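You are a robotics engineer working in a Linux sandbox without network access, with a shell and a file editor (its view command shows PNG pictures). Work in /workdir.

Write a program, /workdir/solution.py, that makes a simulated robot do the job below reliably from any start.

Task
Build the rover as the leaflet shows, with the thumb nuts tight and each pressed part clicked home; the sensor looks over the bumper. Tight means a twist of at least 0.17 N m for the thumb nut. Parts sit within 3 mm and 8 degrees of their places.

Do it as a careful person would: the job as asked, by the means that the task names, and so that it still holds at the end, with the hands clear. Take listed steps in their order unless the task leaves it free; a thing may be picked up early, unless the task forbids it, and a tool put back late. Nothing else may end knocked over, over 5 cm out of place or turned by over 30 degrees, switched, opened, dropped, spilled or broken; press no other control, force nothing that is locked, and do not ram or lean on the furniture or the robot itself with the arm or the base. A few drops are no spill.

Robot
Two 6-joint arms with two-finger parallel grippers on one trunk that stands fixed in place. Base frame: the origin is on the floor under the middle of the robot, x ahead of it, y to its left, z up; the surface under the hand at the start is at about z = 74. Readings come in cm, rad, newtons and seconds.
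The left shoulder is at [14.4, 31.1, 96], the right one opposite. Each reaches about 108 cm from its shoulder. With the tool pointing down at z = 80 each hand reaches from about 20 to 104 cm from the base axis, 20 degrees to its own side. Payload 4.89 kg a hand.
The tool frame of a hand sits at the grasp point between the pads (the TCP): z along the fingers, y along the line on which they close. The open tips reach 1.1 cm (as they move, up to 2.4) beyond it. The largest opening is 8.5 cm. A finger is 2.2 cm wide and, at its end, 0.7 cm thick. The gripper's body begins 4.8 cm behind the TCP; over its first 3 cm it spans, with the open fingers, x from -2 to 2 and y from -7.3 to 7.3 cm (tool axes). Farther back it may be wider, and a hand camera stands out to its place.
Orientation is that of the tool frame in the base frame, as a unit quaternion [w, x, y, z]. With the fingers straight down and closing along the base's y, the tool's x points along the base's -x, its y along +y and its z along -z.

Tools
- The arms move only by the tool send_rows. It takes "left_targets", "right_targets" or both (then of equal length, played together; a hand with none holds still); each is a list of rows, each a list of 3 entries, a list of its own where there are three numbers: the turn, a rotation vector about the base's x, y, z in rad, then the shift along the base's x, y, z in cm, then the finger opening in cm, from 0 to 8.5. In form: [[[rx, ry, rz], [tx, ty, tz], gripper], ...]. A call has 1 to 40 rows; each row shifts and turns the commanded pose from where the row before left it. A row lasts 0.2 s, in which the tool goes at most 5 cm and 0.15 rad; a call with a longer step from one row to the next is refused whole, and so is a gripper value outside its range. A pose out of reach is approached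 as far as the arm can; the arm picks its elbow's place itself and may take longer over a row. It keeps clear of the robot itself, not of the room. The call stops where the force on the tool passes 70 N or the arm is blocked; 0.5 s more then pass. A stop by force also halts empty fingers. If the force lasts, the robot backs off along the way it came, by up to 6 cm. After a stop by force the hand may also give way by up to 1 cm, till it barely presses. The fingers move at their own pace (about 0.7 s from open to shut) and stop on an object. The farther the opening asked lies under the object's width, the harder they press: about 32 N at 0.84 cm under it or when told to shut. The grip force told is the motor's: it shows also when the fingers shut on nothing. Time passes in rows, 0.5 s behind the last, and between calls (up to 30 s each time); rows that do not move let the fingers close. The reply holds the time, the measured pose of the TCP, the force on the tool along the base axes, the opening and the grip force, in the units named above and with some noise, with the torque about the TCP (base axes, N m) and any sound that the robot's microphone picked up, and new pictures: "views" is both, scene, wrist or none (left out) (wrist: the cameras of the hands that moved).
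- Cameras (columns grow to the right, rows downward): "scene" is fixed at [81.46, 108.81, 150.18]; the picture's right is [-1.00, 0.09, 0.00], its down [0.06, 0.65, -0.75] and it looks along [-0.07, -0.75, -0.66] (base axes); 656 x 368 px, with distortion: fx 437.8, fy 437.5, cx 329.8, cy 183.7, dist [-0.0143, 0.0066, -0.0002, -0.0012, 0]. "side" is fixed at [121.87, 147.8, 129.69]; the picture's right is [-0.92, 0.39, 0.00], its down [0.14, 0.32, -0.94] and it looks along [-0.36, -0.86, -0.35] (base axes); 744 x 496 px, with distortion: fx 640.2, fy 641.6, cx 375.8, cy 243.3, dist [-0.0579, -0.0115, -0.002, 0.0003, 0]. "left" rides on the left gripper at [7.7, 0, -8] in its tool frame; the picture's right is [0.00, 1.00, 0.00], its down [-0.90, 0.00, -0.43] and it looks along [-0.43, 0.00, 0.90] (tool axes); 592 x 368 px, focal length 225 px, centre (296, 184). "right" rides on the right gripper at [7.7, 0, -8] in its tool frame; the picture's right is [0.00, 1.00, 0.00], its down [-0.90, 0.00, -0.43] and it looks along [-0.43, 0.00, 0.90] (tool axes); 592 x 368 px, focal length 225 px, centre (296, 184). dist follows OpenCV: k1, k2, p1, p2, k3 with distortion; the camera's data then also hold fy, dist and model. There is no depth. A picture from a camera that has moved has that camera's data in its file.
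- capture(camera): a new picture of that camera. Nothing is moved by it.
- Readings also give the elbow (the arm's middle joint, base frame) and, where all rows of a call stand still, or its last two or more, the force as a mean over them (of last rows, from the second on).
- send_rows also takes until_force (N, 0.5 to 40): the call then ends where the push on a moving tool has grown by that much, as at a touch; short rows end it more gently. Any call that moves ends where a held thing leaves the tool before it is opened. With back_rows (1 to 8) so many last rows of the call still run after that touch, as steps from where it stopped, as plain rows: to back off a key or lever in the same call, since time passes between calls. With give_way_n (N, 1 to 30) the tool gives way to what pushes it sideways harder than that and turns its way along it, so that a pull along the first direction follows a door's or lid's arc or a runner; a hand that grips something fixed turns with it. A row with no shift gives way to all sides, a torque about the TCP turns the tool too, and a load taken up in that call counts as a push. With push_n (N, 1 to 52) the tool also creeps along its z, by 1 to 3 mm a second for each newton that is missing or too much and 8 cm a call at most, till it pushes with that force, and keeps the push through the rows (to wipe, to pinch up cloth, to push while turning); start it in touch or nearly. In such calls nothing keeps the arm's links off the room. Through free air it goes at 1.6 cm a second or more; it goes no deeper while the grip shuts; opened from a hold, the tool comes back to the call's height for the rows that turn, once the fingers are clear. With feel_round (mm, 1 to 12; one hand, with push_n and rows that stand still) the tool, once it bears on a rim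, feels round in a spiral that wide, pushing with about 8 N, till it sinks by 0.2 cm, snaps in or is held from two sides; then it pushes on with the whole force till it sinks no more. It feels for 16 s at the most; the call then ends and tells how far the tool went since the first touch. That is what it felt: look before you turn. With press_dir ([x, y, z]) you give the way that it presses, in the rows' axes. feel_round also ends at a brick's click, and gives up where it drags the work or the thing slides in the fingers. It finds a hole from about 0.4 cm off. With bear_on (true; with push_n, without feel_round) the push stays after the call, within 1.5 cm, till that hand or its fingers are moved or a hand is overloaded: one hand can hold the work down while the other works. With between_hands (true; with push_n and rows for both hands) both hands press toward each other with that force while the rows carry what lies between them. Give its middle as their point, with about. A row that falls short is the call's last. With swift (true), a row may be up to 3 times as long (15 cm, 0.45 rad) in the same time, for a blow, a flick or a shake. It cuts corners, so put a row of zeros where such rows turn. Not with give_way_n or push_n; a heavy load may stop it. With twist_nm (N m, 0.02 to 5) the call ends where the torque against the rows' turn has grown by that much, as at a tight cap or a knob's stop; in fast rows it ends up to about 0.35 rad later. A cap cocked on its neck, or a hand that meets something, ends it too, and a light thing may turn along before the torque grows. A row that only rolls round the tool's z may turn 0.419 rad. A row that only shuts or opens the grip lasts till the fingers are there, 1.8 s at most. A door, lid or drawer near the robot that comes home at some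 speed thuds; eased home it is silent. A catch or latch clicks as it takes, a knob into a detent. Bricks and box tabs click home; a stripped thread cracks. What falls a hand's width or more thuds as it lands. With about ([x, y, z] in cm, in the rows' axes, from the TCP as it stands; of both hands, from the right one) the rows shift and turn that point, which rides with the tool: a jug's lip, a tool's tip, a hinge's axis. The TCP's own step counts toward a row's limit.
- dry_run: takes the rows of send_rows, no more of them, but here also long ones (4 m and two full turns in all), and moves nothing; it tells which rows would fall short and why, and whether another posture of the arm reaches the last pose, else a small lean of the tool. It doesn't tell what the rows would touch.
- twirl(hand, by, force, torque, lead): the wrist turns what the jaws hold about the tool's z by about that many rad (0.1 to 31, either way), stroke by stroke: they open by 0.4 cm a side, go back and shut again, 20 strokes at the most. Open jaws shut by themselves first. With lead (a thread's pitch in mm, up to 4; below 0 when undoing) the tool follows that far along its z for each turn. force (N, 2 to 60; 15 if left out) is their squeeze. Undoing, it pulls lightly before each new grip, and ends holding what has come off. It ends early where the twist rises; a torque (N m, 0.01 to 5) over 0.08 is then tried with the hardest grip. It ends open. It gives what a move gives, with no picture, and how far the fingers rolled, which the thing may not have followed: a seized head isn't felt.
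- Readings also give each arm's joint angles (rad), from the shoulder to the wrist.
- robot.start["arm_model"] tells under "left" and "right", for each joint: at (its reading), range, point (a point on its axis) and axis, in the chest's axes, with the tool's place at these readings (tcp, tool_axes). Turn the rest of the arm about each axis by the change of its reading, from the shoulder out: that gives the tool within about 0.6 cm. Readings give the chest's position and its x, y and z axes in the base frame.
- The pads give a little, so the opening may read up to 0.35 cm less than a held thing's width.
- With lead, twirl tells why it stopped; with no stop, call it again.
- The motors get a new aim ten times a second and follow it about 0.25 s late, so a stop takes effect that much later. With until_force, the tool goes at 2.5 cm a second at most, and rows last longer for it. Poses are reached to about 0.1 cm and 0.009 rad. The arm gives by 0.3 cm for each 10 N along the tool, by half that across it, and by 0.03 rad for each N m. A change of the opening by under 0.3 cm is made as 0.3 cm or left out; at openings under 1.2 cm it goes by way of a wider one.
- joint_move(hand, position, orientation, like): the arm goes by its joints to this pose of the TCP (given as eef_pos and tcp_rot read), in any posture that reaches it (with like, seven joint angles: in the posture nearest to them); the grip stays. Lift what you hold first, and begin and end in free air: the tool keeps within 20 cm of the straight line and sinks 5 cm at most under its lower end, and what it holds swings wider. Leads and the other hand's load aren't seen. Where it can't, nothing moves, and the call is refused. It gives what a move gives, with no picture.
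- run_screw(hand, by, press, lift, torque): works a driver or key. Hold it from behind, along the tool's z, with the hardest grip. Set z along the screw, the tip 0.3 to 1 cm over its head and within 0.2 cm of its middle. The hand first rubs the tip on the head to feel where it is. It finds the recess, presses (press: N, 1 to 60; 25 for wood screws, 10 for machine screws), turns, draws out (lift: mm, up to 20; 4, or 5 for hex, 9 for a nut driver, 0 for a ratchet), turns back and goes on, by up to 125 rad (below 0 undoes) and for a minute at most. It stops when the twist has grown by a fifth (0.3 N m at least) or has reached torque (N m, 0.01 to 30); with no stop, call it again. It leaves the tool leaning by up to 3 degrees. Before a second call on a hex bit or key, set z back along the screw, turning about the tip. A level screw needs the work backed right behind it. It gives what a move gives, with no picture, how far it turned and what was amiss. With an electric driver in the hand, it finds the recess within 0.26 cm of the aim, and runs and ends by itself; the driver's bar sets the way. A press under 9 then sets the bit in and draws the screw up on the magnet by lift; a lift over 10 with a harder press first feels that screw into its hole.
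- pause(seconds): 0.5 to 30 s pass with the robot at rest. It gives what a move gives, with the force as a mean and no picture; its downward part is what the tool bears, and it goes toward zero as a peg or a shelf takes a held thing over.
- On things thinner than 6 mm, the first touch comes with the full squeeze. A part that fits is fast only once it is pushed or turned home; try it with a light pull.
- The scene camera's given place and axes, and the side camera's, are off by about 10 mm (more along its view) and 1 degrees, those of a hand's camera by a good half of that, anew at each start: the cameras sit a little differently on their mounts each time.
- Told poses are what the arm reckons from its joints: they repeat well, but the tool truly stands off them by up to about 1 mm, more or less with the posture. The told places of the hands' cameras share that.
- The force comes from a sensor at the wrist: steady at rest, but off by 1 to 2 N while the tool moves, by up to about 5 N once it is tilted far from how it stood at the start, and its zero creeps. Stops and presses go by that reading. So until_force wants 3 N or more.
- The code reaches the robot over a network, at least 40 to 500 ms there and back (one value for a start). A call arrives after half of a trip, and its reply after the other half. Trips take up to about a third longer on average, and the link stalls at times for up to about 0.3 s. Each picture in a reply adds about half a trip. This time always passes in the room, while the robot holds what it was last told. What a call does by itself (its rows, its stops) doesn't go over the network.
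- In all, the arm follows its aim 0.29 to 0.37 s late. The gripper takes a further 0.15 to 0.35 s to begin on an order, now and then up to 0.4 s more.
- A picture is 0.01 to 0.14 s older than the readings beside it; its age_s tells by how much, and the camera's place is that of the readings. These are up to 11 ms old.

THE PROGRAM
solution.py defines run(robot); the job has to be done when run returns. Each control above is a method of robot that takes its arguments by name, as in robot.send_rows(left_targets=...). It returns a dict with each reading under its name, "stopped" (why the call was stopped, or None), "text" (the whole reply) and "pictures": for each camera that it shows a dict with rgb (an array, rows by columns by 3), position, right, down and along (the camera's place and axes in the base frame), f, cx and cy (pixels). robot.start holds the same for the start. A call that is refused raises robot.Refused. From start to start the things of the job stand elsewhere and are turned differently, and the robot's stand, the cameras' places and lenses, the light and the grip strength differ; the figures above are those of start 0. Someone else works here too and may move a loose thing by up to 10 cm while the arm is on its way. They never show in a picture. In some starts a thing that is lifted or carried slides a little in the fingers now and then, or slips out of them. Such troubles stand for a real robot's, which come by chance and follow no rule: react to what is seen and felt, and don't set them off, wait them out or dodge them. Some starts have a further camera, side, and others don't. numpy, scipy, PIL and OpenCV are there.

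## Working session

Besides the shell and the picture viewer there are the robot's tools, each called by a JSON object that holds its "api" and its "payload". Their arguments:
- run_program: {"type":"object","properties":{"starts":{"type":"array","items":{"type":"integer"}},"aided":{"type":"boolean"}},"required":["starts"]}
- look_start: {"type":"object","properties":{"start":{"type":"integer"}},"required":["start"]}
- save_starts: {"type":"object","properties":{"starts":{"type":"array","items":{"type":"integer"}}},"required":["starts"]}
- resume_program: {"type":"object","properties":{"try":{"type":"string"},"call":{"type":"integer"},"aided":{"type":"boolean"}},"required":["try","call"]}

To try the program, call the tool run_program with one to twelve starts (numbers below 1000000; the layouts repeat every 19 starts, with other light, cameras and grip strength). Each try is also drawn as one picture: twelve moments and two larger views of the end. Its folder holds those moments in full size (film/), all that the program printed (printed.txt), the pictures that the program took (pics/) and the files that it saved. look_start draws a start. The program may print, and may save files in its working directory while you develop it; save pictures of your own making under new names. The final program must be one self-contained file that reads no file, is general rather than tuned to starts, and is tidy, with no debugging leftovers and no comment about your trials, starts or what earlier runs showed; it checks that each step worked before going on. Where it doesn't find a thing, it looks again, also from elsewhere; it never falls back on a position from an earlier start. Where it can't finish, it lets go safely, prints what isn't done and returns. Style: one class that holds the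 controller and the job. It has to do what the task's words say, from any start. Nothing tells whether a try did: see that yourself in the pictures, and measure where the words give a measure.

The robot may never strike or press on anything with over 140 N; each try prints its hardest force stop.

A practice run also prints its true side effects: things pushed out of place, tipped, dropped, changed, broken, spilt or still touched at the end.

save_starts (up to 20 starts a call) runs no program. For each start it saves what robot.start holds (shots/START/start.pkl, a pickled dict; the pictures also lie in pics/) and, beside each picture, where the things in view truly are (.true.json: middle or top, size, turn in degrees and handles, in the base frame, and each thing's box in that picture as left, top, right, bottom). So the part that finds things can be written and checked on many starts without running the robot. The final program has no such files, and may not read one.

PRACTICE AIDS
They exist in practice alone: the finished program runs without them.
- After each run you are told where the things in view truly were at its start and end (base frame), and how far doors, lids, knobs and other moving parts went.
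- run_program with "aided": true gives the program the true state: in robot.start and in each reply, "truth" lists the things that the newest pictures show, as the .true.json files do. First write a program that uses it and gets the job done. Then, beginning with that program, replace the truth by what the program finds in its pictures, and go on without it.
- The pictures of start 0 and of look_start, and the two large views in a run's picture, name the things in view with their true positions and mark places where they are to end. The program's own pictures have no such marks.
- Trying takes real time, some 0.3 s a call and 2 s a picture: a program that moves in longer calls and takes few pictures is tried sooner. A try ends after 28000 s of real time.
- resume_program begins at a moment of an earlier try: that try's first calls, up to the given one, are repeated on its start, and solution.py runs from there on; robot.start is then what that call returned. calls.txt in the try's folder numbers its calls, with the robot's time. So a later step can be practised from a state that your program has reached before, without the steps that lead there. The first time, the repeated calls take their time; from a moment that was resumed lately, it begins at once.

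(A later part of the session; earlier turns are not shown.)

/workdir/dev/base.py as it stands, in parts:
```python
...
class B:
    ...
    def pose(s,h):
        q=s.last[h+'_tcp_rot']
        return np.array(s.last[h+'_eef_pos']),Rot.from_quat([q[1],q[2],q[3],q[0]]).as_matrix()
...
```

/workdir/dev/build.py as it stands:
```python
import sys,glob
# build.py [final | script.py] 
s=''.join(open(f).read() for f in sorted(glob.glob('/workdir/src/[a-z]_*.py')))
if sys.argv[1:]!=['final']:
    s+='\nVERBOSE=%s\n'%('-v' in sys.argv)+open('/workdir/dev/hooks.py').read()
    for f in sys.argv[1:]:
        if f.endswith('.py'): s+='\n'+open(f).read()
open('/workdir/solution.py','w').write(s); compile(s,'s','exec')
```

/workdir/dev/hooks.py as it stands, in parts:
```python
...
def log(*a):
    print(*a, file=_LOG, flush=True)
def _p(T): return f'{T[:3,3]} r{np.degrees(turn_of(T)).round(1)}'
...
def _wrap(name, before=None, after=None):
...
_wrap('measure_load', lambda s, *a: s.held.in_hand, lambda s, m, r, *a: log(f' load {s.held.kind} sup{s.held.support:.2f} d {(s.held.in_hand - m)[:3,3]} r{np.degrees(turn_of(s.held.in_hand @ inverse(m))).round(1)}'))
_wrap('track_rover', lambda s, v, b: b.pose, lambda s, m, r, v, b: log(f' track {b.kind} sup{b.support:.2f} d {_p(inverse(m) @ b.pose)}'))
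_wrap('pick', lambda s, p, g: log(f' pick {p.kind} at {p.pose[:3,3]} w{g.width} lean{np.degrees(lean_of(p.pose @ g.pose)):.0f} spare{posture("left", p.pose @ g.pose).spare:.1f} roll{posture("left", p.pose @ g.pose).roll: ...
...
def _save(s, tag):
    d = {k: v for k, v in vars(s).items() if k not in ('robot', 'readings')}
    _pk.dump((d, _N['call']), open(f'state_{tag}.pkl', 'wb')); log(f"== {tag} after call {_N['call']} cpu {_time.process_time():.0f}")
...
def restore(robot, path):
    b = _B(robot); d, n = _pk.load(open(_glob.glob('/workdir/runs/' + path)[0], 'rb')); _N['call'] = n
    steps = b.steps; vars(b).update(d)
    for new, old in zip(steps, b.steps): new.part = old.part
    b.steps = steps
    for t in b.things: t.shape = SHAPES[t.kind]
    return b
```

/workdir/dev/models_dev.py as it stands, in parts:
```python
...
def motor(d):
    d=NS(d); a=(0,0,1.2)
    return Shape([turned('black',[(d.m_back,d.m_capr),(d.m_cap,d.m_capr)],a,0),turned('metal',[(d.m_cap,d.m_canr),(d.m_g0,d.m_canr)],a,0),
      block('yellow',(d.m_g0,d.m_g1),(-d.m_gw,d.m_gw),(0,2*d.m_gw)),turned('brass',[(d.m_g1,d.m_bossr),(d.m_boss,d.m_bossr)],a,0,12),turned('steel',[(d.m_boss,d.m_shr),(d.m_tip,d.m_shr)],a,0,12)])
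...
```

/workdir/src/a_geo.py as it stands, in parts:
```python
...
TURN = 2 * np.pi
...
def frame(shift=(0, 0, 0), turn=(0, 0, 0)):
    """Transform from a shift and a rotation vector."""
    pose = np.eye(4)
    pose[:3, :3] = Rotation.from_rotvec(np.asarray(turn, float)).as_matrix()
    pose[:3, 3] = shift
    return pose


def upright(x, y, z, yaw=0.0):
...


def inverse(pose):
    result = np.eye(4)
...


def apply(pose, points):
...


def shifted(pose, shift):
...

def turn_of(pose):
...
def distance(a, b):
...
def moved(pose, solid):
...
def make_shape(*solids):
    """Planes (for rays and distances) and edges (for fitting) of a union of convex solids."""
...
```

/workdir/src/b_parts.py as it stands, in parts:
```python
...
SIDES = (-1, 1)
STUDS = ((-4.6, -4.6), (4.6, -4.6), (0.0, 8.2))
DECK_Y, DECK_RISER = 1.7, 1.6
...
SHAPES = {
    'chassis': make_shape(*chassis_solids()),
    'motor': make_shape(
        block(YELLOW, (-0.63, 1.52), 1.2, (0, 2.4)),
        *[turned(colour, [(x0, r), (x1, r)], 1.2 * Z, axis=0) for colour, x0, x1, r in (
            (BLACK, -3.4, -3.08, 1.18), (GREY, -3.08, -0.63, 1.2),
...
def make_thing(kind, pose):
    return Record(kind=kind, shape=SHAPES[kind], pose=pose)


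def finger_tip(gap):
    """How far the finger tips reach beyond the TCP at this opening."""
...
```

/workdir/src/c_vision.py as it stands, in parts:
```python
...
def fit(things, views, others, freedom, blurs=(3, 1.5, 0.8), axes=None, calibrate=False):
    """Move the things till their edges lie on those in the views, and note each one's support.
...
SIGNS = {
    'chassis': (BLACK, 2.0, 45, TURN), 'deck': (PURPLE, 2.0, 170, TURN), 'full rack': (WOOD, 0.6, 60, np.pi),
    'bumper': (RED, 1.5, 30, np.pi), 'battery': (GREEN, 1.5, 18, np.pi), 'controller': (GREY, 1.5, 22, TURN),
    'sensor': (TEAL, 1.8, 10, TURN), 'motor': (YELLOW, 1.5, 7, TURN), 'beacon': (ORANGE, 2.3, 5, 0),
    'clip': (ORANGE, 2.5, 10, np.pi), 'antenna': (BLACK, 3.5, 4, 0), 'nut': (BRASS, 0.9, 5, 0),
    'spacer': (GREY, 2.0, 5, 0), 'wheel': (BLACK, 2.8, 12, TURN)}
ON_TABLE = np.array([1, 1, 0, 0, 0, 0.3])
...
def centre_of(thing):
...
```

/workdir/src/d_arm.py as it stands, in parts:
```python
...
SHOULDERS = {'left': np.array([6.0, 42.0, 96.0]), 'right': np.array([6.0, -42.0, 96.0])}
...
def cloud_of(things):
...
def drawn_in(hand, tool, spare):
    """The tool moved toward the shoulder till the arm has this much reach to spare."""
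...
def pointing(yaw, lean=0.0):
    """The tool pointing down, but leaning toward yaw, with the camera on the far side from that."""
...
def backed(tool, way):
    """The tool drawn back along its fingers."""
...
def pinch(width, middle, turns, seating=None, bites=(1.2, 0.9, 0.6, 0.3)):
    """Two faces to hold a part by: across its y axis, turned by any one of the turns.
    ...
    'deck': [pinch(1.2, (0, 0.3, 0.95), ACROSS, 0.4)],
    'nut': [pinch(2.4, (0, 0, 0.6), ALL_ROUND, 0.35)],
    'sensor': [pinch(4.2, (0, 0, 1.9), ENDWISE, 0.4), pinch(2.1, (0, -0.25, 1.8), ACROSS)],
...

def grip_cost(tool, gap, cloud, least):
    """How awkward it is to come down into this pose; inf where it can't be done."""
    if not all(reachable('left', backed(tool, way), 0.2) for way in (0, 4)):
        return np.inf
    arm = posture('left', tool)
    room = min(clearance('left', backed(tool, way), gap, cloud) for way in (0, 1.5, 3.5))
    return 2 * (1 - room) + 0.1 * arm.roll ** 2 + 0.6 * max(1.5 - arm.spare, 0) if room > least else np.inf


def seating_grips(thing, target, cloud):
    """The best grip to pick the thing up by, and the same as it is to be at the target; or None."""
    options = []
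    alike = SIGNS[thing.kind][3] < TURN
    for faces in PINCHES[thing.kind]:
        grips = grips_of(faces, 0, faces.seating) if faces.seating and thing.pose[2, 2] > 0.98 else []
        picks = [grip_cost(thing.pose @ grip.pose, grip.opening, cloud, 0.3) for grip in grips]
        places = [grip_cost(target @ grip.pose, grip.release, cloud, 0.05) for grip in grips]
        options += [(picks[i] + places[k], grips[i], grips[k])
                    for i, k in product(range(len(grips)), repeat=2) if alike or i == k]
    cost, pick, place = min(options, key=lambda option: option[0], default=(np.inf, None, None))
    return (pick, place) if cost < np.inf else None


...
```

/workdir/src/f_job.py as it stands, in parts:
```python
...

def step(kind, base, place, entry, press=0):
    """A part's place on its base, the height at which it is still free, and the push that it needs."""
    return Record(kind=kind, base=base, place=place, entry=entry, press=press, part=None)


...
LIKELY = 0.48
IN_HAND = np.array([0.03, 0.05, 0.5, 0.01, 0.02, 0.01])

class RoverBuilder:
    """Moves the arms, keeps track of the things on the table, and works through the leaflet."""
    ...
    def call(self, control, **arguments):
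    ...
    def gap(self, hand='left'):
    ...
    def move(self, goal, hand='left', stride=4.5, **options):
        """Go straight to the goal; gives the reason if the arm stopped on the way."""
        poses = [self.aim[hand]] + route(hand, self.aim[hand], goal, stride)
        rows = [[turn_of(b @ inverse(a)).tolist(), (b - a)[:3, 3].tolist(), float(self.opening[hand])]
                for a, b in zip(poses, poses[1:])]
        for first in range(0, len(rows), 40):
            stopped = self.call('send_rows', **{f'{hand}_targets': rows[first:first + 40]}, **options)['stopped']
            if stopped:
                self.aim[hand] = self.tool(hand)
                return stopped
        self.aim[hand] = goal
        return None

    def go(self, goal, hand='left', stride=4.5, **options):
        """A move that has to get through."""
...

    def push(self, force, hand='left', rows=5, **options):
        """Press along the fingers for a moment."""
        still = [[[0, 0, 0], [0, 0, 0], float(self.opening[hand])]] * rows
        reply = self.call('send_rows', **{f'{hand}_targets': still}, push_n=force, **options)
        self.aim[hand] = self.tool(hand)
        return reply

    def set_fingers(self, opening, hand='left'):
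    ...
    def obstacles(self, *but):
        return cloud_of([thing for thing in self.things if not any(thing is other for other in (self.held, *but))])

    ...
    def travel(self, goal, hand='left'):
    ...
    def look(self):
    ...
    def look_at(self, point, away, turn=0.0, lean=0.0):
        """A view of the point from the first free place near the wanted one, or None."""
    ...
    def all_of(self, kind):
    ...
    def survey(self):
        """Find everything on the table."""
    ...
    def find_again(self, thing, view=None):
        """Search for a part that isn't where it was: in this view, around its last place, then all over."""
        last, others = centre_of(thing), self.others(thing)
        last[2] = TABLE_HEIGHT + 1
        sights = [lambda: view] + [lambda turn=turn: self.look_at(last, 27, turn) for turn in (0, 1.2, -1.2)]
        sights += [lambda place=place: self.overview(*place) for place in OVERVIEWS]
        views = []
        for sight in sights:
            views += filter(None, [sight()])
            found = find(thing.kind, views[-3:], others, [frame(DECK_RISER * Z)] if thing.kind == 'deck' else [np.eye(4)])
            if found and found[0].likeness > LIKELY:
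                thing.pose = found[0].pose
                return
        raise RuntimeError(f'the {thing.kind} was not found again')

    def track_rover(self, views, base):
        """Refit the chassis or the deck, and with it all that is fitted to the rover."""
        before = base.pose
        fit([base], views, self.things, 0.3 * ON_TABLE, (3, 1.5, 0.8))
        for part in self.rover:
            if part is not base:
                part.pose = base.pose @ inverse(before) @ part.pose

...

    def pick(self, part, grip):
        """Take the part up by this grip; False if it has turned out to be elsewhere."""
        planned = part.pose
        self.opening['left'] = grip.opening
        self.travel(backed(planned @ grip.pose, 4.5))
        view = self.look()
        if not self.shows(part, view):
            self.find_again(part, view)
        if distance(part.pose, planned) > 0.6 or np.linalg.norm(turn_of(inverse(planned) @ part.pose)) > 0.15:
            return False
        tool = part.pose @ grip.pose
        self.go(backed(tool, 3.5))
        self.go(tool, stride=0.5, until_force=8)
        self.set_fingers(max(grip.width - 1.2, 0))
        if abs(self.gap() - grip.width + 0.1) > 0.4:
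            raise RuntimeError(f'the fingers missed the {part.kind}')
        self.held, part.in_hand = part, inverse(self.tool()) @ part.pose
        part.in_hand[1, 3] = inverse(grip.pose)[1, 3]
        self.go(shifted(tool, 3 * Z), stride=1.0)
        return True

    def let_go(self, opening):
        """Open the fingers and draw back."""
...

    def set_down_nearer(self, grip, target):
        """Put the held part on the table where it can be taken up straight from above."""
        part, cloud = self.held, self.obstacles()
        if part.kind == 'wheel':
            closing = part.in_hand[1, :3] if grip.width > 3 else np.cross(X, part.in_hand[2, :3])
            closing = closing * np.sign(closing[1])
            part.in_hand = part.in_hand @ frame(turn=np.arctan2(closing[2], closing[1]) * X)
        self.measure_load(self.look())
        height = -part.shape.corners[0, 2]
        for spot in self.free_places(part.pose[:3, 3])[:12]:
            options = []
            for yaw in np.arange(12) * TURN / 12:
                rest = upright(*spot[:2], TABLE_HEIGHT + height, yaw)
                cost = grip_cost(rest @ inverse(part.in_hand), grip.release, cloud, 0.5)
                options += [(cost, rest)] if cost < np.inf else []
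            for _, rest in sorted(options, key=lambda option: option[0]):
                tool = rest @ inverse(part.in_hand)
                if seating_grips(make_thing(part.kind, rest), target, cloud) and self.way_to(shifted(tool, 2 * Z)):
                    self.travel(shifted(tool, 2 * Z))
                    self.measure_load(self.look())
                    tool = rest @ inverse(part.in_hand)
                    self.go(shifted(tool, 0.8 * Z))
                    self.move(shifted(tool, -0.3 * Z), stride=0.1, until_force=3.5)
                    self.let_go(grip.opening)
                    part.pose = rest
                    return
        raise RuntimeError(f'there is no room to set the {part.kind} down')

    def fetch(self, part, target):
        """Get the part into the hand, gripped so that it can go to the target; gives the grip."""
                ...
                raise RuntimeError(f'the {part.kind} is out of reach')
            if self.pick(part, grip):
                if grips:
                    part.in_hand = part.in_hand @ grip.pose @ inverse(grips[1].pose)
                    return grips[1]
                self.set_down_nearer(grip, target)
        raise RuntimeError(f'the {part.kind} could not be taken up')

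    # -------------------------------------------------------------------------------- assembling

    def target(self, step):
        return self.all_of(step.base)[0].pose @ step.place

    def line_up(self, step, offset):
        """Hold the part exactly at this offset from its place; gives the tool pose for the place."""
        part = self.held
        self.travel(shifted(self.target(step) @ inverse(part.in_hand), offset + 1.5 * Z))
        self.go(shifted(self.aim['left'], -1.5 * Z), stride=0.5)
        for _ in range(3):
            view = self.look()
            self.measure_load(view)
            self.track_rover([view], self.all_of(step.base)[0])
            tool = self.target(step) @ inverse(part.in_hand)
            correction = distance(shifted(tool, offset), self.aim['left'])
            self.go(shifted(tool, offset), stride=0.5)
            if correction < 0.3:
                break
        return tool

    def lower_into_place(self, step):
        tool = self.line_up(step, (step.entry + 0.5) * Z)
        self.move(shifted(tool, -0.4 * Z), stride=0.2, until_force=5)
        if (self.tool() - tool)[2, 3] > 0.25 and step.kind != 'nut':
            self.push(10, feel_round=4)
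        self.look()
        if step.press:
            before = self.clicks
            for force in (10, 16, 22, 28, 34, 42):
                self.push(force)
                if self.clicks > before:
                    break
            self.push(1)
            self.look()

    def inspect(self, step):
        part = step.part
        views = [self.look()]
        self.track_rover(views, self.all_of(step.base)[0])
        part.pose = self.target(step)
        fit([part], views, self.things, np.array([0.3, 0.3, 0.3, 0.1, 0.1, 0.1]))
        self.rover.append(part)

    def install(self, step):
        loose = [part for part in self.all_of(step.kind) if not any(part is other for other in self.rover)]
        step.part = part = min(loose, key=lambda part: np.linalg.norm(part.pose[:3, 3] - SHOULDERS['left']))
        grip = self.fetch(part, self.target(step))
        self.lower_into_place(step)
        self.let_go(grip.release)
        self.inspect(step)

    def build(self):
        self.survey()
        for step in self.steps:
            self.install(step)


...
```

View /tmp/a.png

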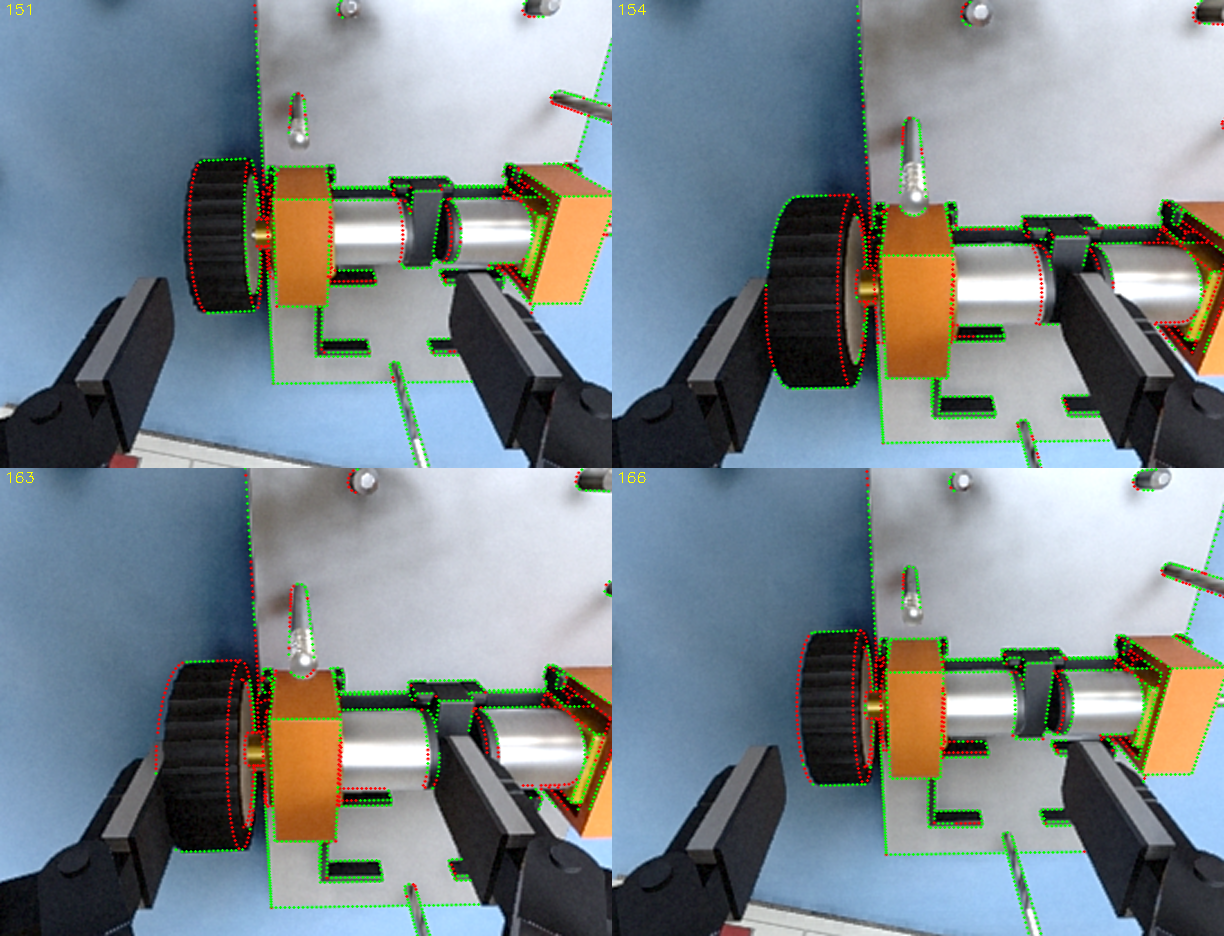

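```bash
cd /workdir
cp src/f_job.py /tmp/f_job_old.py; python3 - <<'E'
p='src/f_job.py'; s=open(p).read()
head=s[:s.index("def step(")]
mid=s[s.index("KIT = {"):s.index("    def track_rover(")]
steps='''def step(kind, base, place, entry, pressed=False):
    """A part's place on its base, and how far from there it is still free."""
    return Record(kind=kind, base=base, place=place, entry=entry, pressed=pressed, part=None, done=False)


def leaflet_steps():
    return [
        *[step('motor', 'chassis', upright(3.975 * s, 0, 1.65, np.pi * (s < 0)), 1.3) for s in SIDES],
        *[step('clip', 'chassis', upright(4.5 * s, 0, 1.5), 1.3, True) for s in SIDES],
        *[step('wheel', 'chassis', upright(7.1 * s, 0, 2.85, np.pi * (s < 0)), 1.2, True) for s in SIDES[::-1]],
        step('bumper', 'chassis', upright(0, -7.5, 1.5), 1.2, True),
        step('battery', 'chassis', upright(0, 4.71, 1.5), 0.8),
        *[step('spacer', 'chassis', upright(x, y, 1.5), 5.45) for x, y in STUDS],
        step('deck', 'chassis', upright(0, DECK_Y, 5.1), 1.85),
        *[step('nut', 'chassis', upright(x, y, 5.5), 1.45) for x, y in STUDS],
        step('sensor', 'deck', upright(0, -6.5, 0.4), 0.85, True),
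        step('controller', 'deck', upright(0, 0.3, 0.4), 1.1, True),
        step('beacon', 'deck', upright(-4.2, 5.7, 0.4), 0.95, True),
        step('antenna', 'deck', upright(4.2, 5.7, 0.4), 0.95, True)]


'''
mid=mid.replace("IN_HAND = np","""THREAD_PITCH_MM, THREAD_LENGTH, TIGHT_NM = 0.8, 0.48, 0.23
STEADY = np.array([0.03, 0.03, 0, 0, 0, 0.003])
IN_PLACE = np.array([0.2, 0.2, 0.2, 0.03, 0.03, 0.03])
IN_HAND = np""")
mid=mid.replace("""        if stopped:
            raise RuntimeError(f'the {hand} hand was stopped: {stopped}')
""","""        self.check_load()
        if stopped:
            raise RuntimeError(f'the {hand} hand was stopped: {stopped}')
""")
mid=mid.replace('''    def push(self, force, hand='left', rows=5, **options):
        """Press along the fingers for a moment."""
        still = [[[0, 0, 0], [0, 0, 0], float(self.opening[hand])]] * rows
        reply = self.call('send_rows', **{f'{hand}_targets': still}, push_n=force, **options)
        self.aim[hand] = self.tool(hand)
        return reply
''','''    def check_load(self):
        if self.held and self.gap() < self.held.width - 0.6:
            part, self.held = self.held, None
            part.pose, part.lost = self.tool() @ part.in_hand, True
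            raise RuntimeError(f'the {part.kind} slipped out of the fingers')

    def push(self, force, rows=5, **options):
        """Press along the fingers for a moment; a push of 1 N takes the load off again."""
        still = [[[0, 0, 0], [0, 0, 0], float(self.opening['left'])]] * rows
        self.call('send_rows', left_targets=still, push_n=force, **options)
        self.aim['left'] = self.tool()
''')
tail='''    def track_rover(self, view, freedom=STEADY):
        """Refit the rover, as far as it is built, as one body; False if the view doesn't show it there."""
        body = joined(self.rover)
        others = [thing for thing in self.things if not among(thing, self.rover)]
        fit([body], [view], others, freedom, (3, 1.5, 0.8) if freedom is STEADY else (8, 4, 2, 1, 0.8))
        if body.support > 0.3:
            self.move_rover(body.pose)
        self.support = body.support
        return body.support > 0.3

    def move_rover(self, pose):
        change = pose @ inverse(self.rover[0].pose)
        for part in self.rover:
            part.pose = change @ part.pose

    def locate_rover(self):
        """Take a good look at the rover, which may have shifted."""
        for turn in (0, 1.2, -1.2):
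            view = self.look_at(apply(self.rover[0].pose, 3 * Z), 23, turn)
            if view and self.track_rover(view, ON_TABLE):
                return
        raise RuntimeError('the rover was not found again')

    def measure_load(self, view):
        """Refit the held part in the fingers."""
        fit([self.held], [view], self.things, IN_HAND, (5, 2.5, 1.2, 0.8), axes=view.tool)
        self.held.in_hand = inverse(view.tool) @ self.held.pose

    # -------------------------------------------------------------------------------- handling

'''+s[s.index("    def pick("):s.index("    # -------------------------------------------------------------------------------- assembling")]+'''    # -------------------------------------------------------------------------------- assembling

    def target(self, step):
        return self.all_of(step.base)[0].pose @ step.place

    def line_up(self, step, offset, hover=0.0):
        """Hold the part exactly at this offset from its place; gives the tool pose for the place."""
        part = self.held
        for _ in range(4):
            above = shifted(self.target(step) @ inverse(part.in_hand), offset + hover * Z)
            if distance(above, self.aim['left']) > 1:
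                self.travel(shifted(above, 1.5 * Z))
            self.go(above, stride=0.5)
            view = self.look()
            self.measure_load(view)
            if not self.track_rover(view):
                self.locate_rover()
                continue
            tool = self.target(step) @ inverse(part.in_hand)
            if distance(shifted(tool, offset + hover * Z), above) < 0.3:
                self.go(shifted(tool, offset), stride=0.5)
                return tool
        raise RuntimeError(f'the {part.kind} could not be lined up')

    def lower_into_place(self, step, short=0.0):
        """Lower the held part till it bears, at most so far short of its place; feel for the way if it catches."""
        for _ in range(3):
            tool = self.line_up(step, (step.entry + 0.5) * Z)
            for feeling in ({}, None, {'feel_round': 4}):
                if feeling is None:
                    self.push(7)
                    self.push(1, rows=2)
                elif feeling:
                    self.push(10, **feeling)
                    self.push(1, rows=2)
                height = self.tool()[2, 3]
                self.move(shifted(self.aim['left'], (tool[2, 3] - 0.4 - height) * Z), stride=0.2, until_force=5)
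                self.check_load()
                if (self.tool() - tool)[2, 3] < short + 0.25:
                    return
            self.go(shifted(self.aim['left'], (tool[2, 3] + step.entry + 0.5 - self.tool()[2, 3]) * Z), stride=0.5)
        raise RuntimeError(f'the {step.kind} would not go into its place')

    def press(self, forces, clicks):
        """Press harder and harder till a new click is heard or the fingers slide."""
        height = self.tool()[2, 3]
        for force in forces:
            if self.clicks == clicks and height - self.tool()[2, 3] < 0.2:
                self.push(force)
        self.push(1)

    def press_with_fingertips(self, step, clicks):
        top = step.part.shape.corners[-1, 2] + finger_tip(0)
        tool = self.aim['left'].copy()
        tool[:3, 3] = apply(self.target(step), [0, 0.4 * (step.kind == 'controller'), top])
        self.go(shifted(tool, 3 * Z))
        self.set_fingers(0)
        self.move(shifted(tool, -0.5 * Z), stride=0.25, until_force=5)
        self.press((30, 45), clicks)
        self.go(shifted(tool, 3 * Z), stride=1.5)

    def set_in(self, step, grip):
        """Put the held part into its place from above, and click it home if it is a pressed one."""
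        clicks = self.clicks
        self.lower_into_place(step)
        if step.pressed:
            self.press((20, 30, 38), clicks)
        self.let_go(grip.release)
        self.inspect(step)
        if step.pressed and self.clicks == clicks:
            self.press_with_fingertips(step, clicks)
            if self.clicks == clicks:
                raise RuntimeError(f'the {step.kind} did not click home')

    def mount_wheel(self, step, grip):
        """Slide the held wheel onto its shaft, then squeeze it home against the back of its motor."""
        clicks, out = self.clicks, self.target(step)[:3, 0]
        tool = self.line_up(step, (step.entry + 0.5) * out, hover=4.0)
        self.move(shifted(tool, -0.15 * out), stride=0.1, until_force=8)
        self.check_load()
        self.let_go(grip.release)
        for tilt in (0.0, 0.07):
            self.opening['left'] = 8.1
            self.travel(shifted(self.squeezing_pose(step, tilt), 3 * Z))
            self.inspect(step, 0.4)
            tool = self.squeezing_pose(step, tilt)
            self.go(shifted(tool, 2 * Z))
            if not self.move(tool, stride=0.2, until_force=5):
                for g in THRESH:
                    self.set_fingers(8.1)
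                    self.set_fingers(g)
                    if self.clicks > clicks: break
                self.set_fingers(8.1)
            self.go(shifted(tool, 3 * Z), stride=1.5)
            if self.clicks > clicks:
                return self.inspect(step)
        raise RuntimeError('the wheel did not click home')

    def squeezing_pose(self, step, tilt):
        """One finger between the two motors and the other over the wheel's cap, lower by the tilt."""
        motor_back = self.target(step) @ frame((0.35 - abs(step.place[0, 3]), 0, 0.6), tilt * Y)
        tools = [motor_back @ frame((8.1 / 2, 0, finger_tip(7.4))) @ pointing(s * TURN / 4) for s in SIDES]
        cloud = cloud_of([thing for thing in self.things if not among(thing, self.rover + [step.part])])
        return min(tools, key=lambda tool: grip_cost(tool, 8.1, cloud, 0.1))

    def twist(self):
        return -float(np.dot(self.readings['left_wrist_torque'], self.tool()[:3, 2]))

    def screw_on(self, step, grip):
        """Set the held nut on its stud, run it down the thread and tighten it."""
        self.lower_into_place(step, THREAD_LENGTH)
        start = self.tool()
        part, self.held = self.held, None
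        part.pose = self.target(step)
        for _ in range(6):
            stopped = self.call('twirl', hand='left', by=31, lead=THREAD_PITCH_MM, torque=0.07)['stopped']
            self.aim['left'], self.opening['left'] = self.tool(), grip.opening
            if self.gap() < grip.width - 0.6:
                part.lost = True
                raise RuntimeError('the nut came off its stud')
            if stopped and self.tighten(grip):
                self.go(backed(self.tool(), 4.5), stride=1.5)
                return self.inspect(step)
            start[:3, 3] = self.tool()[:3, 3]
            self.go(start.copy())
        raise RuntimeError('the nut did not come tight')

    def tighten(self, grip):
        """Turn the nut on in small steps, bearing down on it a little; tells whether it came tight."""
        level, twists = self.aim['left'], [self.twist()]
        self.set_fingers(0)
        self.push(5, rows=3)
        while twists[-1] - twists[0] < TIGHT_NM and (len(twists) < 5 or twists[-1] > twists[-5] + 0.03):
            self.move(self.aim['left'] @ frame(turn=0.08 * Z))
            twists.append(self.twist())
        self.push(1, rows=2)
        self.set_fingers(grip.opening)
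        self.twists = np.array(twists) - twists[0]
        return max(twists) - twists[0] > TIGHT_NM - 0.03

    def inspect(self, step, allowed=0.3):
        """Check by sight that the part sits in its place."""
        part = step.part
        for turn in (None, 0.8, -0.8):
            view = self.look() if turn is None else self.look_at(centre_of(part), 20, turn)
            if view and self.track_rover(view, ON_TABLE):
                part.pose = self.target(step)
                fit([part], [view], self.things, IN_PLACE * [1, 1, 1, 1, 1, SIGNS[part.kind][3] > 0])
                off = inverse(self.target(step)) @ part.pose
                if part.support > 0.25 and distance(off, np.eye(4)) < allowed and np.linalg.norm(turn_of(off)) < 0.1:
                    return
        part.lost = part.support < 0.4
        raise RuntimeError(f'the {part.kind} does not sit in its place')

    def install(self, step):
        loose = [part for part in self.all_of(step.kind) if not among(part, self.rover)]
        step.part = step.part or min(loose, key=lambda part: np.linalg.norm(part.pose[:3, 3] - SHOULDERS['left']))
        grip = self.fetch(step.part, self.target(step))
        {'wheel': self.mount_wheel, 'nut': self.screw_on}.get(step.kind, self.set_in)(step, grip)
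        if step.kind != 'deck':
            step.part.pose = self.target(step)
        self.rover.append(step.part)
        step.done = True

    def recover(self):
        """Get clear after a setback, and look for whatever is no longer where it was."""
        if not self.held:
            self.set_fingers(min(self.gap() + 0.6, 8.5))
        self.aim['left'] = self.tool()
        self.move(backed(self.tool(), 5), stride=1.0, until_force=15)
        if self.held:
            self.set_down_nearer(self.held.grip)
        self.set_fingers(8.5)
        for thing in self.things:
            if thing.lost:
                self.find_again(thing)
        self.locate_rover()

    def build(self):
        self.survey()
        for step in self.steps:
            for attempt in range(4):
                try:
                    if attempt:
                        self.recover()
                    self.install(step)
                    break
                except RuntimeError as trouble:
                    print(f'Setback: {trouble}.')
            if not step.done:
                break
        self.travel(drawn_in('left', shifted(self.aim['left'], (100 - self.aim['left'][2, 3]) * Z), 25))
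        print('Not done:', [step.kind for step in self.steps if not step.done])


THRESH = (6.8, 6.7, 6.6, 6.5, 5.5)


def run(robot):
    RoverBuilder(robot).build()
'''
s=head+steps+mid+tail
s=s.replace("not any(thing is other for other in (self.held, *but))","not among(thing, (self.held, *but))")
s=s.replace("        self.held, part.in_hand = part, inverse(self.tool()) @ part.pose\n","        self.held, part.grip, part.width = part, grip, self.gap()\n        part.in_hand = inverse(self.tool()) @ part.pose\n")
s=s.replace("            raise RuntimeError(f'the fingers missed","            part.lost = True\n            raise RuntimeError(f'the fingers missed")
s=s.replace("                thing.pose = found[0].pose\n","                thing.pose, thing.lost = found[0].pose, False\n")
s=s.replace("def set_down_nearer(self, grip, target):","def set_down_nearer(self, grip, target=None):")
s=s.replace("if seating_grips(make_thing(part.kind, rest), target, cloud) and self.way_to","if (target is None or seating_grips(make_thing(part.kind, rest), target, cloud)) and self.way_to")
open(p,'w').write(s)

p='src/b_parts.py'; s=open(p).read()
s=s.replace('''    return Record(kind=kind, shape=SHAPES[kind], pose=pose)
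''','''    return Record(kind=kind, shape=SHAPES[kind], pose=pose, lost=False)


def among(thing, things):
    return any(thing is other for other in things)


def joined(things):
    """The things as one body, in the frame of the first."""
    home = inverse(things[0].pose)
    solids = [moved(home @ thing.pose, solid) for thing in things for solid in zip(thing.shape.colours, thing.shape.rings)]
    return Record(kind=things[0].kind, shape=make_shape(*solids), pose=things[0].pose)
''')
open(p,'w').write(s)

p='src/d_arm.py'; s=open(p).read()
s=s.replace("def grip_cost(tool, gap, cloud, least):","def grip_cost(tool, gap, cloud, least, roll=0.0):")
s=s.replace("0.1 * arm.roll ** 2 +","0.1 * (arm.roll - roll) ** 2 +")
s=s.replace("places = [grip_cost(target @ grip.pose, grip.release, cloud, 0.05) for grip in grips]","places = [grip_cost(target @ grip.pose, grip.release, cloud, 0.05, -1.3 * (thing.kind == 'nut')) for grip in grips]")
s=s.replace("'nut': [pinch(2.4,","'nut': [pinch(2.5,")
open(p,'w').write(s)

p='dev/hooks.py'; s=open(p).read()
a=s.index("_wrap('track_rover'"); b=s.index("\n",a)
s=s[:a]+"_wrap('track_rover', lambda s, *a: s.rover[0].pose, lambda s, m, r, *a: log(f' track {r} sup{s.support:.2f} d {_p(inverse(m) @ s.rover[0].pose)}'))\n_wrap('tighten', None, lambda s, m, r, *a: log(f' TIGHTEN {r} {s.twists}'))\n_wrap('recover', lambda s: log(' RECOVER'))\n_print = print\ndef print(*a, **k):\n    _print(*a, **k)\n    if 'file' not in k: log(' PRINT', *a)"+s[b:]
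s=s.replace("for new, old in zip(steps, b.steps): new.part = old.part","for new, old in zip(steps, b.steps): new.part = old.part; new.done = getattr(old, 'done', old.part is not None)")
s=s.replace("for t in b.things: t.shape = SHAPES[t.kind]","for t in b.things: t.shape = SHAPES[t.kind]; t.lost = getattr(t, 'lost', False)\n    b.survey = lambda: None; b.steps_all = b.steps")
s=s.replace("if k not in ('robot', 'readings')}","if k not in ('robot', 'readings', 'survey', 'steps_all')}")
open(p,'w').write(s)
E
sed -i 's/        for step in self.steps:\n            for attempt/X/' src/f_job.py
python3 - <<'E'
p='/workdir/src/f_job.py'; s=open(p).read()
s=s.replace("""            for attempt in range(4):
                try:
                    if attempt:
                        self.recover()
                    self.install(step)
                    break
""","""            for attempt in range(4):
                try:
                    if step.done:
                        break
                    if attempt:
                        self.recover()
                    self.install(step)
""")
open(p,'w').write(s)
E
cat > /tmp/x.py <<'E'
def run(robot):
    b=restore(robot,'006_start0/state_04*'); b.build()
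E
python3 dev/build.py /tmp/x.py
```

```text
(no output)
```

{"api": "resume_program", "payload": {"try": "006_start0", "call": 111}}

```text
start 0: the program ran to its end; ended at 1039 s after 334 calls; force stops 0; side effects: none; picture: runs/017_start0/film.png
truly, at the start (base frame, cm): rover chassis middle [82.7, 34.1, 77.4], turned -110.0 degrees; gear motor middle [94.0, 44.2, 75.2], turned 45.0 degrees; gear motor middle [100.0, 42.1, 75.2], turned 25.0 degrees; rover battery middle [105.6, 60.3, 75.1], turned -142.0 degrees; spacer middle [70.2, 27.2, 75.8], turned -119.0 degrees; spacer middle [63.1, 30.2, 75.8], turned -102.0 degrees; spacer middle [65.8, 19.4, 75.8], turned -105.0 degrees; rover deck middle [73.5, 9.7, 76.3], turned -152.0 degrees; motor clip middle [93.7, 54.7, 75.5], turned -135.0 degrees; rover wheel middle [112.0, 52.5, 77.6], turned -57.0 degrees; motor clip middle [88.6, 49.9, 75.5], turned -134.0 degrees; rover wheel middle [107.2, 49.8, 77.6], turned -57.0 degrees; bumper middle [84.8, 55.6, 75.1], turned -143.0 degrees; thumb nut middle [50.5, 19.6, 74.6], turned -167.0 degrees; thumb nut middle [52.9, 10.6, 74.6], turned -155.0 degrees; thumb nut middle [44.8, 14.6, 74.6], turned -106.0 degrees
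truly, at the end (base frame, cm): rover chassis middle [82.8, 34.1, 77.4], turned -111.0 degrees; gear motor middle [83.9, 38.0, 76.8], turned 66.0 degrees; gear motor middle [81.0, 30.5, 76.8], turned 71.0 degrees; rover battery middle [86.9, 32.6, 76.5], turned -112.0 degrees; spacer middle [90.1, 31.3, 77.2], turned -135.0 degrees; spacer middle [79.9, 40.3, 77.2], turned -122.0 degrees; spacer middle [76.6, 31.7, 77.2], turned -124.0 degrees; rover deck middle [84.1, 33.6, 79.8], turned -112.0 degrees; motor clip middle [80.8, 30.0, 77.0], turned -111.0 degrees; rover wheel middle [85.1, 40.9, 76.8], turned -21.0 degrees; motor clip middle [84.1, 38.4, 77.0], turned -111.0 degrees; rover wheel middle [79.9, 27.6, 76.8], turned -21.0 degrees; bumper middle [75.5, 37.0, 76.6], turned -111.0 degrees; thumb nut middle [76.5, 31.6, 80.0], turned -97.0 degrees; thumb nut middle [60.2, 15.1, 76.6], turned -145.0 degrees; thumb nut middle [79.9, 40.2, 80.0], turned -32.0 degrees
Setback: the nut slipped out of the fingers.
Setback: the nut was not found again.
Setback: the nut was not found again.
Setback: the nut was not found again.
Not done: ['nut', 'sensor', 'controller', 'beacon', 'antenna']
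```

```bash
cd /workdir; cat > dev/lg <<'E'
#!/bin/bash
# short log: touches, sounds, fits
grep -E "${2:-until_force': 5|push_n': ([2-9]|1[0-9])|heard|^ [a-zA-Z]|==|twirl|rror}" /workdir/runs/$1*/log.txt | sed -e 's/send_ l //; s/ STOP : the force on the tool changed.*/ TOUCH/; s/M\[[^]]*\] //; s/  */ /g' | cut -c1-${3:-200}
E
dev/lg 017; tail -5 runs/017*/printed.txt
```

```text
== 04_wheel after call 111 cpu 1
 pick wheel at [107.25 49.85 77.62] w5.6 lean35 spare1.8 roll-0.4
 shows wheel True d [-0.07 -0.04 0. ] r[-0. -0. -0.1]
 load wheel sup0.61 d [ 0.04 -0. -0.09] r[-0.1 0.7 0.2]
 load wheel sup0.73 d [-0. 0. 0.01] r[-0.4 0.1 0.3]
 pick wheel at [82.95 19.37 76.8 ] w5.6 lean0 spare12.4 roll-0.1
 shows wheel True d [-0.14 -0.31 0. ] r[ 0. -0. 0.8]
 load wheel sup0.65 d [0.02 0. 0.06] r[0.3 1.4 0.2]
 track True sup0.48 d [ 0.01 0.01 -0. ] r[ 0. -0. 0.1]
 track True sup0.59 d [-0.18 -0.03 -0. ] r[ 0. 0. -0.2]
 INSPECT wheel None sup0.52 [ 0.12 -0.09 0.11] r[0.3 0.6 0. ] clicks 0
 #145 t237.4 n10 [ 0. 0. -2.] {'until_force': 5} -> [80.84, 30.31, 78.99] F[1. 0.4 0.9] g8.17/0.1 
 #149 t251.8 n1 [0. 0. 0.] -> [80.87, 30.33, 79.11] F[0.8 0.4 3.1] g7.41/18.8 {'heard': 'snap'} 
 track True sup0.60 d [-0.02 -0.02 0. ] r[0. 0. 0.]
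 INSPECT wheel None sup0.47 [ 0.01 -0.06 0.12] r[0.3 0.4 0.2] clicks 1
== 05_wheel after call 152 cpu 5
 pick wheel at [112.08 52.61 77.62] w5.6 lean42 spare0.7 roll-0.4
 shows wheel True d [0.02 0.46 0. ] r[ 0. -0. -0.5]
 load wheel sup0.65 d [ 0.04 0. -0.11] r[-0.1 0.3 0.1]
 load wheel sup0.69 d [ 0. -0. 0.] r[-0.2 -0.5 0.2]
 pick wheel at [76.91 -4.77 76.8 ] w5.6 lean0 spare7.6 roll-0.9
 shows wheel True d [ 0.02 -0.07 0. ] r[0. 0. 0.4]
 load wheel sup0.67 d [ 0.03 0. -0.03] r[-0.4 0.2 0.1]
 track True sup0.52 d [ 0.07 0.02 -0. ] r[ 0. -0. 0.]
 track True sup0.51 d [ 0.01 0.01 -0. ] r[-0. -0. -0.1]
 INSPECT wheel None sup0.57 [ 0.1 -0. 0.07] r[ 0.3 0.3 -0.1] clicks 1
 #188 t323.8 n10 [ 0. 0. -2.] {'until_force': 5} -> [84.03, 38.43, 78.96] F[0.8 0.3 0.7] g8.17/0.2 
 #192 t338.6 n1 [0. 0. 0.] -> [84.03, 38.4, 79.05] F[-0.2 -2.4 4.5] g7.41/18.9 {'heard': 'snap'} 
 track True sup0.50 d [-0.07 0.01 -0. ] r[ 0. -0. 0.]
 INSPECT wheel None sup0.58 [0.05 0.05 0.1 ] r[ 0.3 0.6 -0.3] clicks 2
== 06_bumper after call 195 cpu 11
 pick bumper at [84.88 55.75 74. ] w2.2 lean0 spare12.6 roll-0.3
 shows bumper True d [-0.08 -0.04 -0. ] r[ 0. -0. -0.1]
 load bumper sup0.67 d [0.02 0. 0.02] r[ 0.1 -0.4 -0.1]
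 track True sup0.51 d [0.01 0. 0. ] r[-0. -0. 0.]
 #210 t365.3 n11 [ 0. 0. -2.04] {'until_force': 5} -> [75.55, 37.15, 79.44] F[0.1 0.3 1.6] g2.21/32.0 STOP the force on the tool changed by as much as was asked; the c
 #211 t367.2 n5 [0 0 0] {'push_n': 7} -> [75.55, 37.15, 79.44] F[-0.7 0.5 5.3] g2.21/32.1 
 #213 t369.9 n8 [ 0. 0. -1.43] {'until_force': 5} -> [75.53, 37.14, 79.42] F[0.6 0.1 1.3] g2.21/31.4 STOP the force on the tool changed by as much as was asked; the c
 #214 t373.3 n5 [0 0 0] {'push_n': 10, 'feel_round': 4} -> [75.5, 37.15, 78.47] F[0.1 0.2 1.8] g2.21/32.1 {' since the first touch': [-0.01, 0.03, -0.94]} STOP it sank and bears again, or is held from
 #216 t376.0 n3 [ 0. 0. -0.48] {'until_force': 5} -> [75.5, 37.16, 78.47] F[0.3 0.2 1.7] g2.21/31.5 STOP the force on the tool changed by as much as was asked; the c
 #217 t377.9 n5 [0 0 0] {'push_n': 20} -> [75.51, 37.16, 78.45] F[-4.8 0.3 19.5] g2.21/32.3 
 #218 t379.7 n5 [0 0 0] {'push_n': 30} -> [75.52, 37.14, 78.35] F[-9.1 0.1 28.8] g2.21/31.7 {'heard': 'snap'} 
 track True sup0.55 d [-0.06 0.06 0. ] r[-0. -0. -0.3]
 INSPECT bumper None sup0.73 [ 0.02 -0.02 -0.05] r[-0.3 0.4 0.4] clicks 3
== 07_battery after call 222 cpu 13
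 pick battery at [105.7 60.36 74. ] w3.4 lean30 spare2.5 roll-0.4
 shows battery True d [-0.01 0.03 -0. ] r[ 0. 0. -0.3]
 load battery sup0.58 d [ 0.02 0.01 -0.03] r[0.1 0.2 0.1]
 load battery sup0.36 d [ 0. -0. -0.] r[ 0. 0. -0.]
 pick battery at [82.95 19.37 74. ] w7.0 lean0 spare12.4 roll1.5
 shows battery True d [-0.05 0.06 -0. ] r[-0. 0. 0.2]
 load battery sup0.52 d [ 0.01 -0. -0.04] r[-0.1 0.3 -0.3]
 track True sup0.38 d [-0.06 -0.05 0. ] r[-0. -0. 0.]
 #252 t435.5 n9 [ 0. 0. -1.69] {'until_force': 5} -> [86.88, 32.75, 78.17] F[0.8 0.6 1.6] g6.99/32.1 STOP the force on the tool changed by as much as was asked; the c
 track True sup0.45 d [ 0.01 -0.01 0. ] r[-0. -0. -0.]
 INSPECT battery None sup0.68 [-0. -0.08 0. ] r[-1.7 0.2 -0.4] clicks 3
== 08_spacer after call 255 cpu 17
 pick spacer at [63.03 30.27 74. ] w1.6 lean0 spare34.6 roll0.1
 shows spacer True d [0.05 0.04 0. ] r[ 0. 0. -0.]
 load spacer sup0.47 d [0.04 0.01 0.01] r[-0.2 0.4 -0. ]
 track True sup0.48 d [ 0.03 0.01 -0. ] r[ 0. -0. 0.1]
 #266 t461.6 n32 [ 0. 0. -6.31] {'until_force': 5} -> [79.86, 40.38, 79.9] F[1. 0.3 1.7] g1.56/31.1 TOUCH
 track True sup0.45 d [-0. -0.01 -0. ] r[ 0. -0. 0.]
 INSPECT spacer None sup0.53 [-0.08 0.01 0.05] r[ 0.3 -0.1 0. ] clicks 3
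== 09_spacer after call 269 cpu 19
 pick spacer at [65.8 19.45 74. ] w1.6 lean0 spare28.8 roll-0.1
 shows spacer True d [ 0.08 -0. 0. ] r[0. 0. 0.]
 load spacer sup0.54 d [ 0.05 -0. 0.04] r[ 0.1 0.6 -0. ]
 track True sup0.55 d [-0.03 0.04 -0. ] r[ 0. 0. -0.]
 #282 t489.2 n32 [ 0. 0. -6.28] {'until_force': 5} -> [76.62, 31.78, 79.86] F[0.7 0.7 0.9] g1.56/31.7 TOUCH
 track True sup0.56 d [ 0.02 -0.05 0. ] r[0. 0. 0.1]
 INSPECT spacer None sup0.55 [-0.03 0.01 0.06] r[ 0.3 -0.1 0. ] clicks 3
== 10_spacer after call 285 cpu 20
 pick spacer at [70.17 27.23 74. ] w1.6 lean0 spare26.8 roll0.0
 shows spacer True d [0.05 0.02 0. ] r[0. 0. 0.]
 load spacer sup0.50 d [ 0.07 0. -0.23] r[-0.1 0.8 -0. ]
 track True sup0.53 d [-0.01 0.02 0. ] r[-0. -0. -0.2]
 #299 t517.8 n32 [ 0. 0. -6.32] {'until_force': 5} -> [90.16, 31.5, 79.7] F[0.7 0.5 1.2] g1.47/31.5 TOUCH
 track True sup0.49 d [ 0. -0.02 0. ] r[-0. -0. -0.1]
 INSPECT spacer None sup0.59 [-0.07 -0. 0.02] r[ 0.2 -0.1 0. ] clicks 3
== 11_deck after call 302 cpu 21
 pick deck at [73.55 9.7 75.6 ] w1.2 lean0 spare17.4 roll-0.7
 shows deck True d [-0.07 -0.03 -0. ] r[ 0. -0. -0.1]
 load deck sup0.61 d [ 0.04 0.01 -0.01] r[ 0. 0.1 -0.1]
 track True sup0.32 d [ 0.05 0.06 -0. ] r[ 0. 0. -0.]
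 #316 t543.6 n14 [ 0. 0. -2.73] {'until_force': 5} -> [84.43, 33.83, 82.04] F[-0.2 1.1 3.6] g1.2/31.9 
 track True sup0.49 d [-0.01 0.02 -0. ] r[0. 0. 0.]
 INSPECT deck None sup0.65 [-0.07 -0. -0.05] r[-0.1 -0.1 -0.4] clicks 3
== 12_nut after call 319 cpu 22
 pick nut at [44.83 14.66 74. ] w2.5 lean0 spare45.8 roll-0.1
 shows nut True d [ 0.04 0.03 -0. ] r[ 0. -0. -0.]
 load nut sup0.52 d [-0. 0. 0.03] r[-0. -0.1 0. ]
 track True sup0.62 d [ 0.04 0.01 -0. ] r[ 0. 0. -0.]
 #330 t565.8 n12 [ 0. 0. -2.32] {'until_force': 5} -> [80.03, 40.32, 83.61] F[0.8 0.8 1. ] g2.48/32.2 STOP the force on the tool changed by as much as was asked; the c
 #331 t567.7 n5 [0 0 0] {'push_n': 7} -> [80.03, 40.32, 83.61] F[-0.5 1. 6.1] g2.48/31.7 
 #333 t570.3 n9 [ 0. 0. -1.73] {'until_force': 5} -> [80.04, 40.32, 83.61] F[0.9 1. 0.9] g2.48/31.8 STOP the force on the tool changed by as much as was asked; the c
 #334 t575.6 n5 [0 0 0] {'push_n': 10, 'feel_round': 4} -> [79.84, 40.48, 82.66] F[0.9 1.6 1. ] g2.48/31.5 {' since the first touch': [-0.19, 0.17, -0.95]} STOP it sank and bears again, or is held fro
 #336 t578.2 n4 [ 0. 0. -0.78] {'until_force': 5} -> [79.84, 40.48, 82.66] F[1. 1.3 1.1] g2.48/31.6 STOP the force on the tool changed by as much as was asked; the c
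 #337 t645.5 twirl l n0 {'hand': 'left', 'by': 31, 'lead': 0.8, 'torque': 0.07} -> [79.9, 40.29, 82.47] F[0.8 1.1 0.4] g3.75/0.1 {'fingers rolled': 19.722, 'strokes': 7} 
 #339 t727.2 twirl l n0 {'hand': 'left', 'by': 31, 'lead': 0.8, 'torque': 0.07} -> [79.93, 40.29, 82.29] F[ 0.6 1.1 -0.1] g3.73/0.0 {'fingers rolled': 17.663, 'strokes': 8} STOP o the torque asked for
 #341 t730.3 n3 [0 0 0] {'push_n': 5} -> [79.93, 40.29, 82.3] F[-1.1 0.7 5.8] g2.44/31.3 
 TIGHTEN True [0. 0.11 0.1 0.16 0.17 0.16 0.24]
 track True sup0.51 d [ 0.04 -0.02 -0. ] r[ 0. 0. -0.]
 INSPECT nut None sup0.42 [-0.04 -0.05 0.06] r[ 0.3 0.1 -0. ] clicks 3
== 13_nut after call 351 cpu 24
 pick nut at [50.52 19.65 74. ] w2.5 lean0 spare43.4 roll-0.0
 shows nut True d [ 0.01 -0.02 -0. ] r[-0. -0. -0.]
 load nut sup0.52 d [-0.02 -0.01 0.02] r[ 0.1 -0.6 0. ]
 track True sup0.46 d [-0.03 0.04 -0. ] r[ 0. 0. -0.1]
 #362 t761.1 n12 [ 0. 0. -2.33] {'until_force': 5} -> [76.6, 31.72, 82.6] F[0.3 0.8 1. ] g2.48/32.1 TOUCH
 #363 t827.8 twirl l n0 {'hand': 'left', 'by': 31, 'lead': 0.8, 'torque': 0.07} -> [76.57, 31.71, 82.4] F[ 1.3 0.8 -0.1] g3.73/0.0 {'fingers rolled': 19.722, 'strokes': 7} 
 #365 t909.3 twirl l n0 {'hand': 'left', 'by': 31, 'lead': 0.8, 'torque': 0.07} -> [76.61, 31.74, 82.21] F[1.1 0. 0. ] g3.73/0.0 {'fingers rolled': 17.82, 'strokes': 8} STOP o the torque asked for
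 #367 t912.4 n3 [0 0 0] {'push_n': 5} -> [76.61, 31.74, 82.21] F[-0.8 0.8 6.7] g2.44/32.0 
 TIGHTEN True [0. 0.14 0.17 0.25]
 track True sup0.57 d [ 0.06 -0.05 0. ] r[ 0. -0. -0.3]
 INSPECT nut None sup0.39 [ 0.01 -0.01 -0. ] r[ 0.4 -0.2 -0. ] clicks 3
== 14_nut after call 374 cpu 25
 pick nut at [52.94 10.7 74. ] w2.5 lean0 spare36.6 roll0.1
 shows nut True d [ 0.08 -0.01 -0. ] r[-0. -0. -0.]
 PRINT Setback: the nut slipped out of the fingers.
 RECOVER
 FIND AGAIN nut
 PRINT Setback: the nut was not found again.
 RECOVER
 FIND AGAIN nut
 PRINT Setback: the nut was not found again.
 RECOVER
 FIND AGAIN nut
 PRINT Setback: the nut was not found again.
 PRINT Not done: ['nut', 'sensor', 'controller', 'beacon', 'antenna']
Setback: the nut slipped out of the fingers.
Setback: the nut was not found again.
Setback: the nut was not found again.
Setback: the nut was not found again.
Not done: ['nut', 'sensor', 'controller', 'beacon', 'antenna']
```

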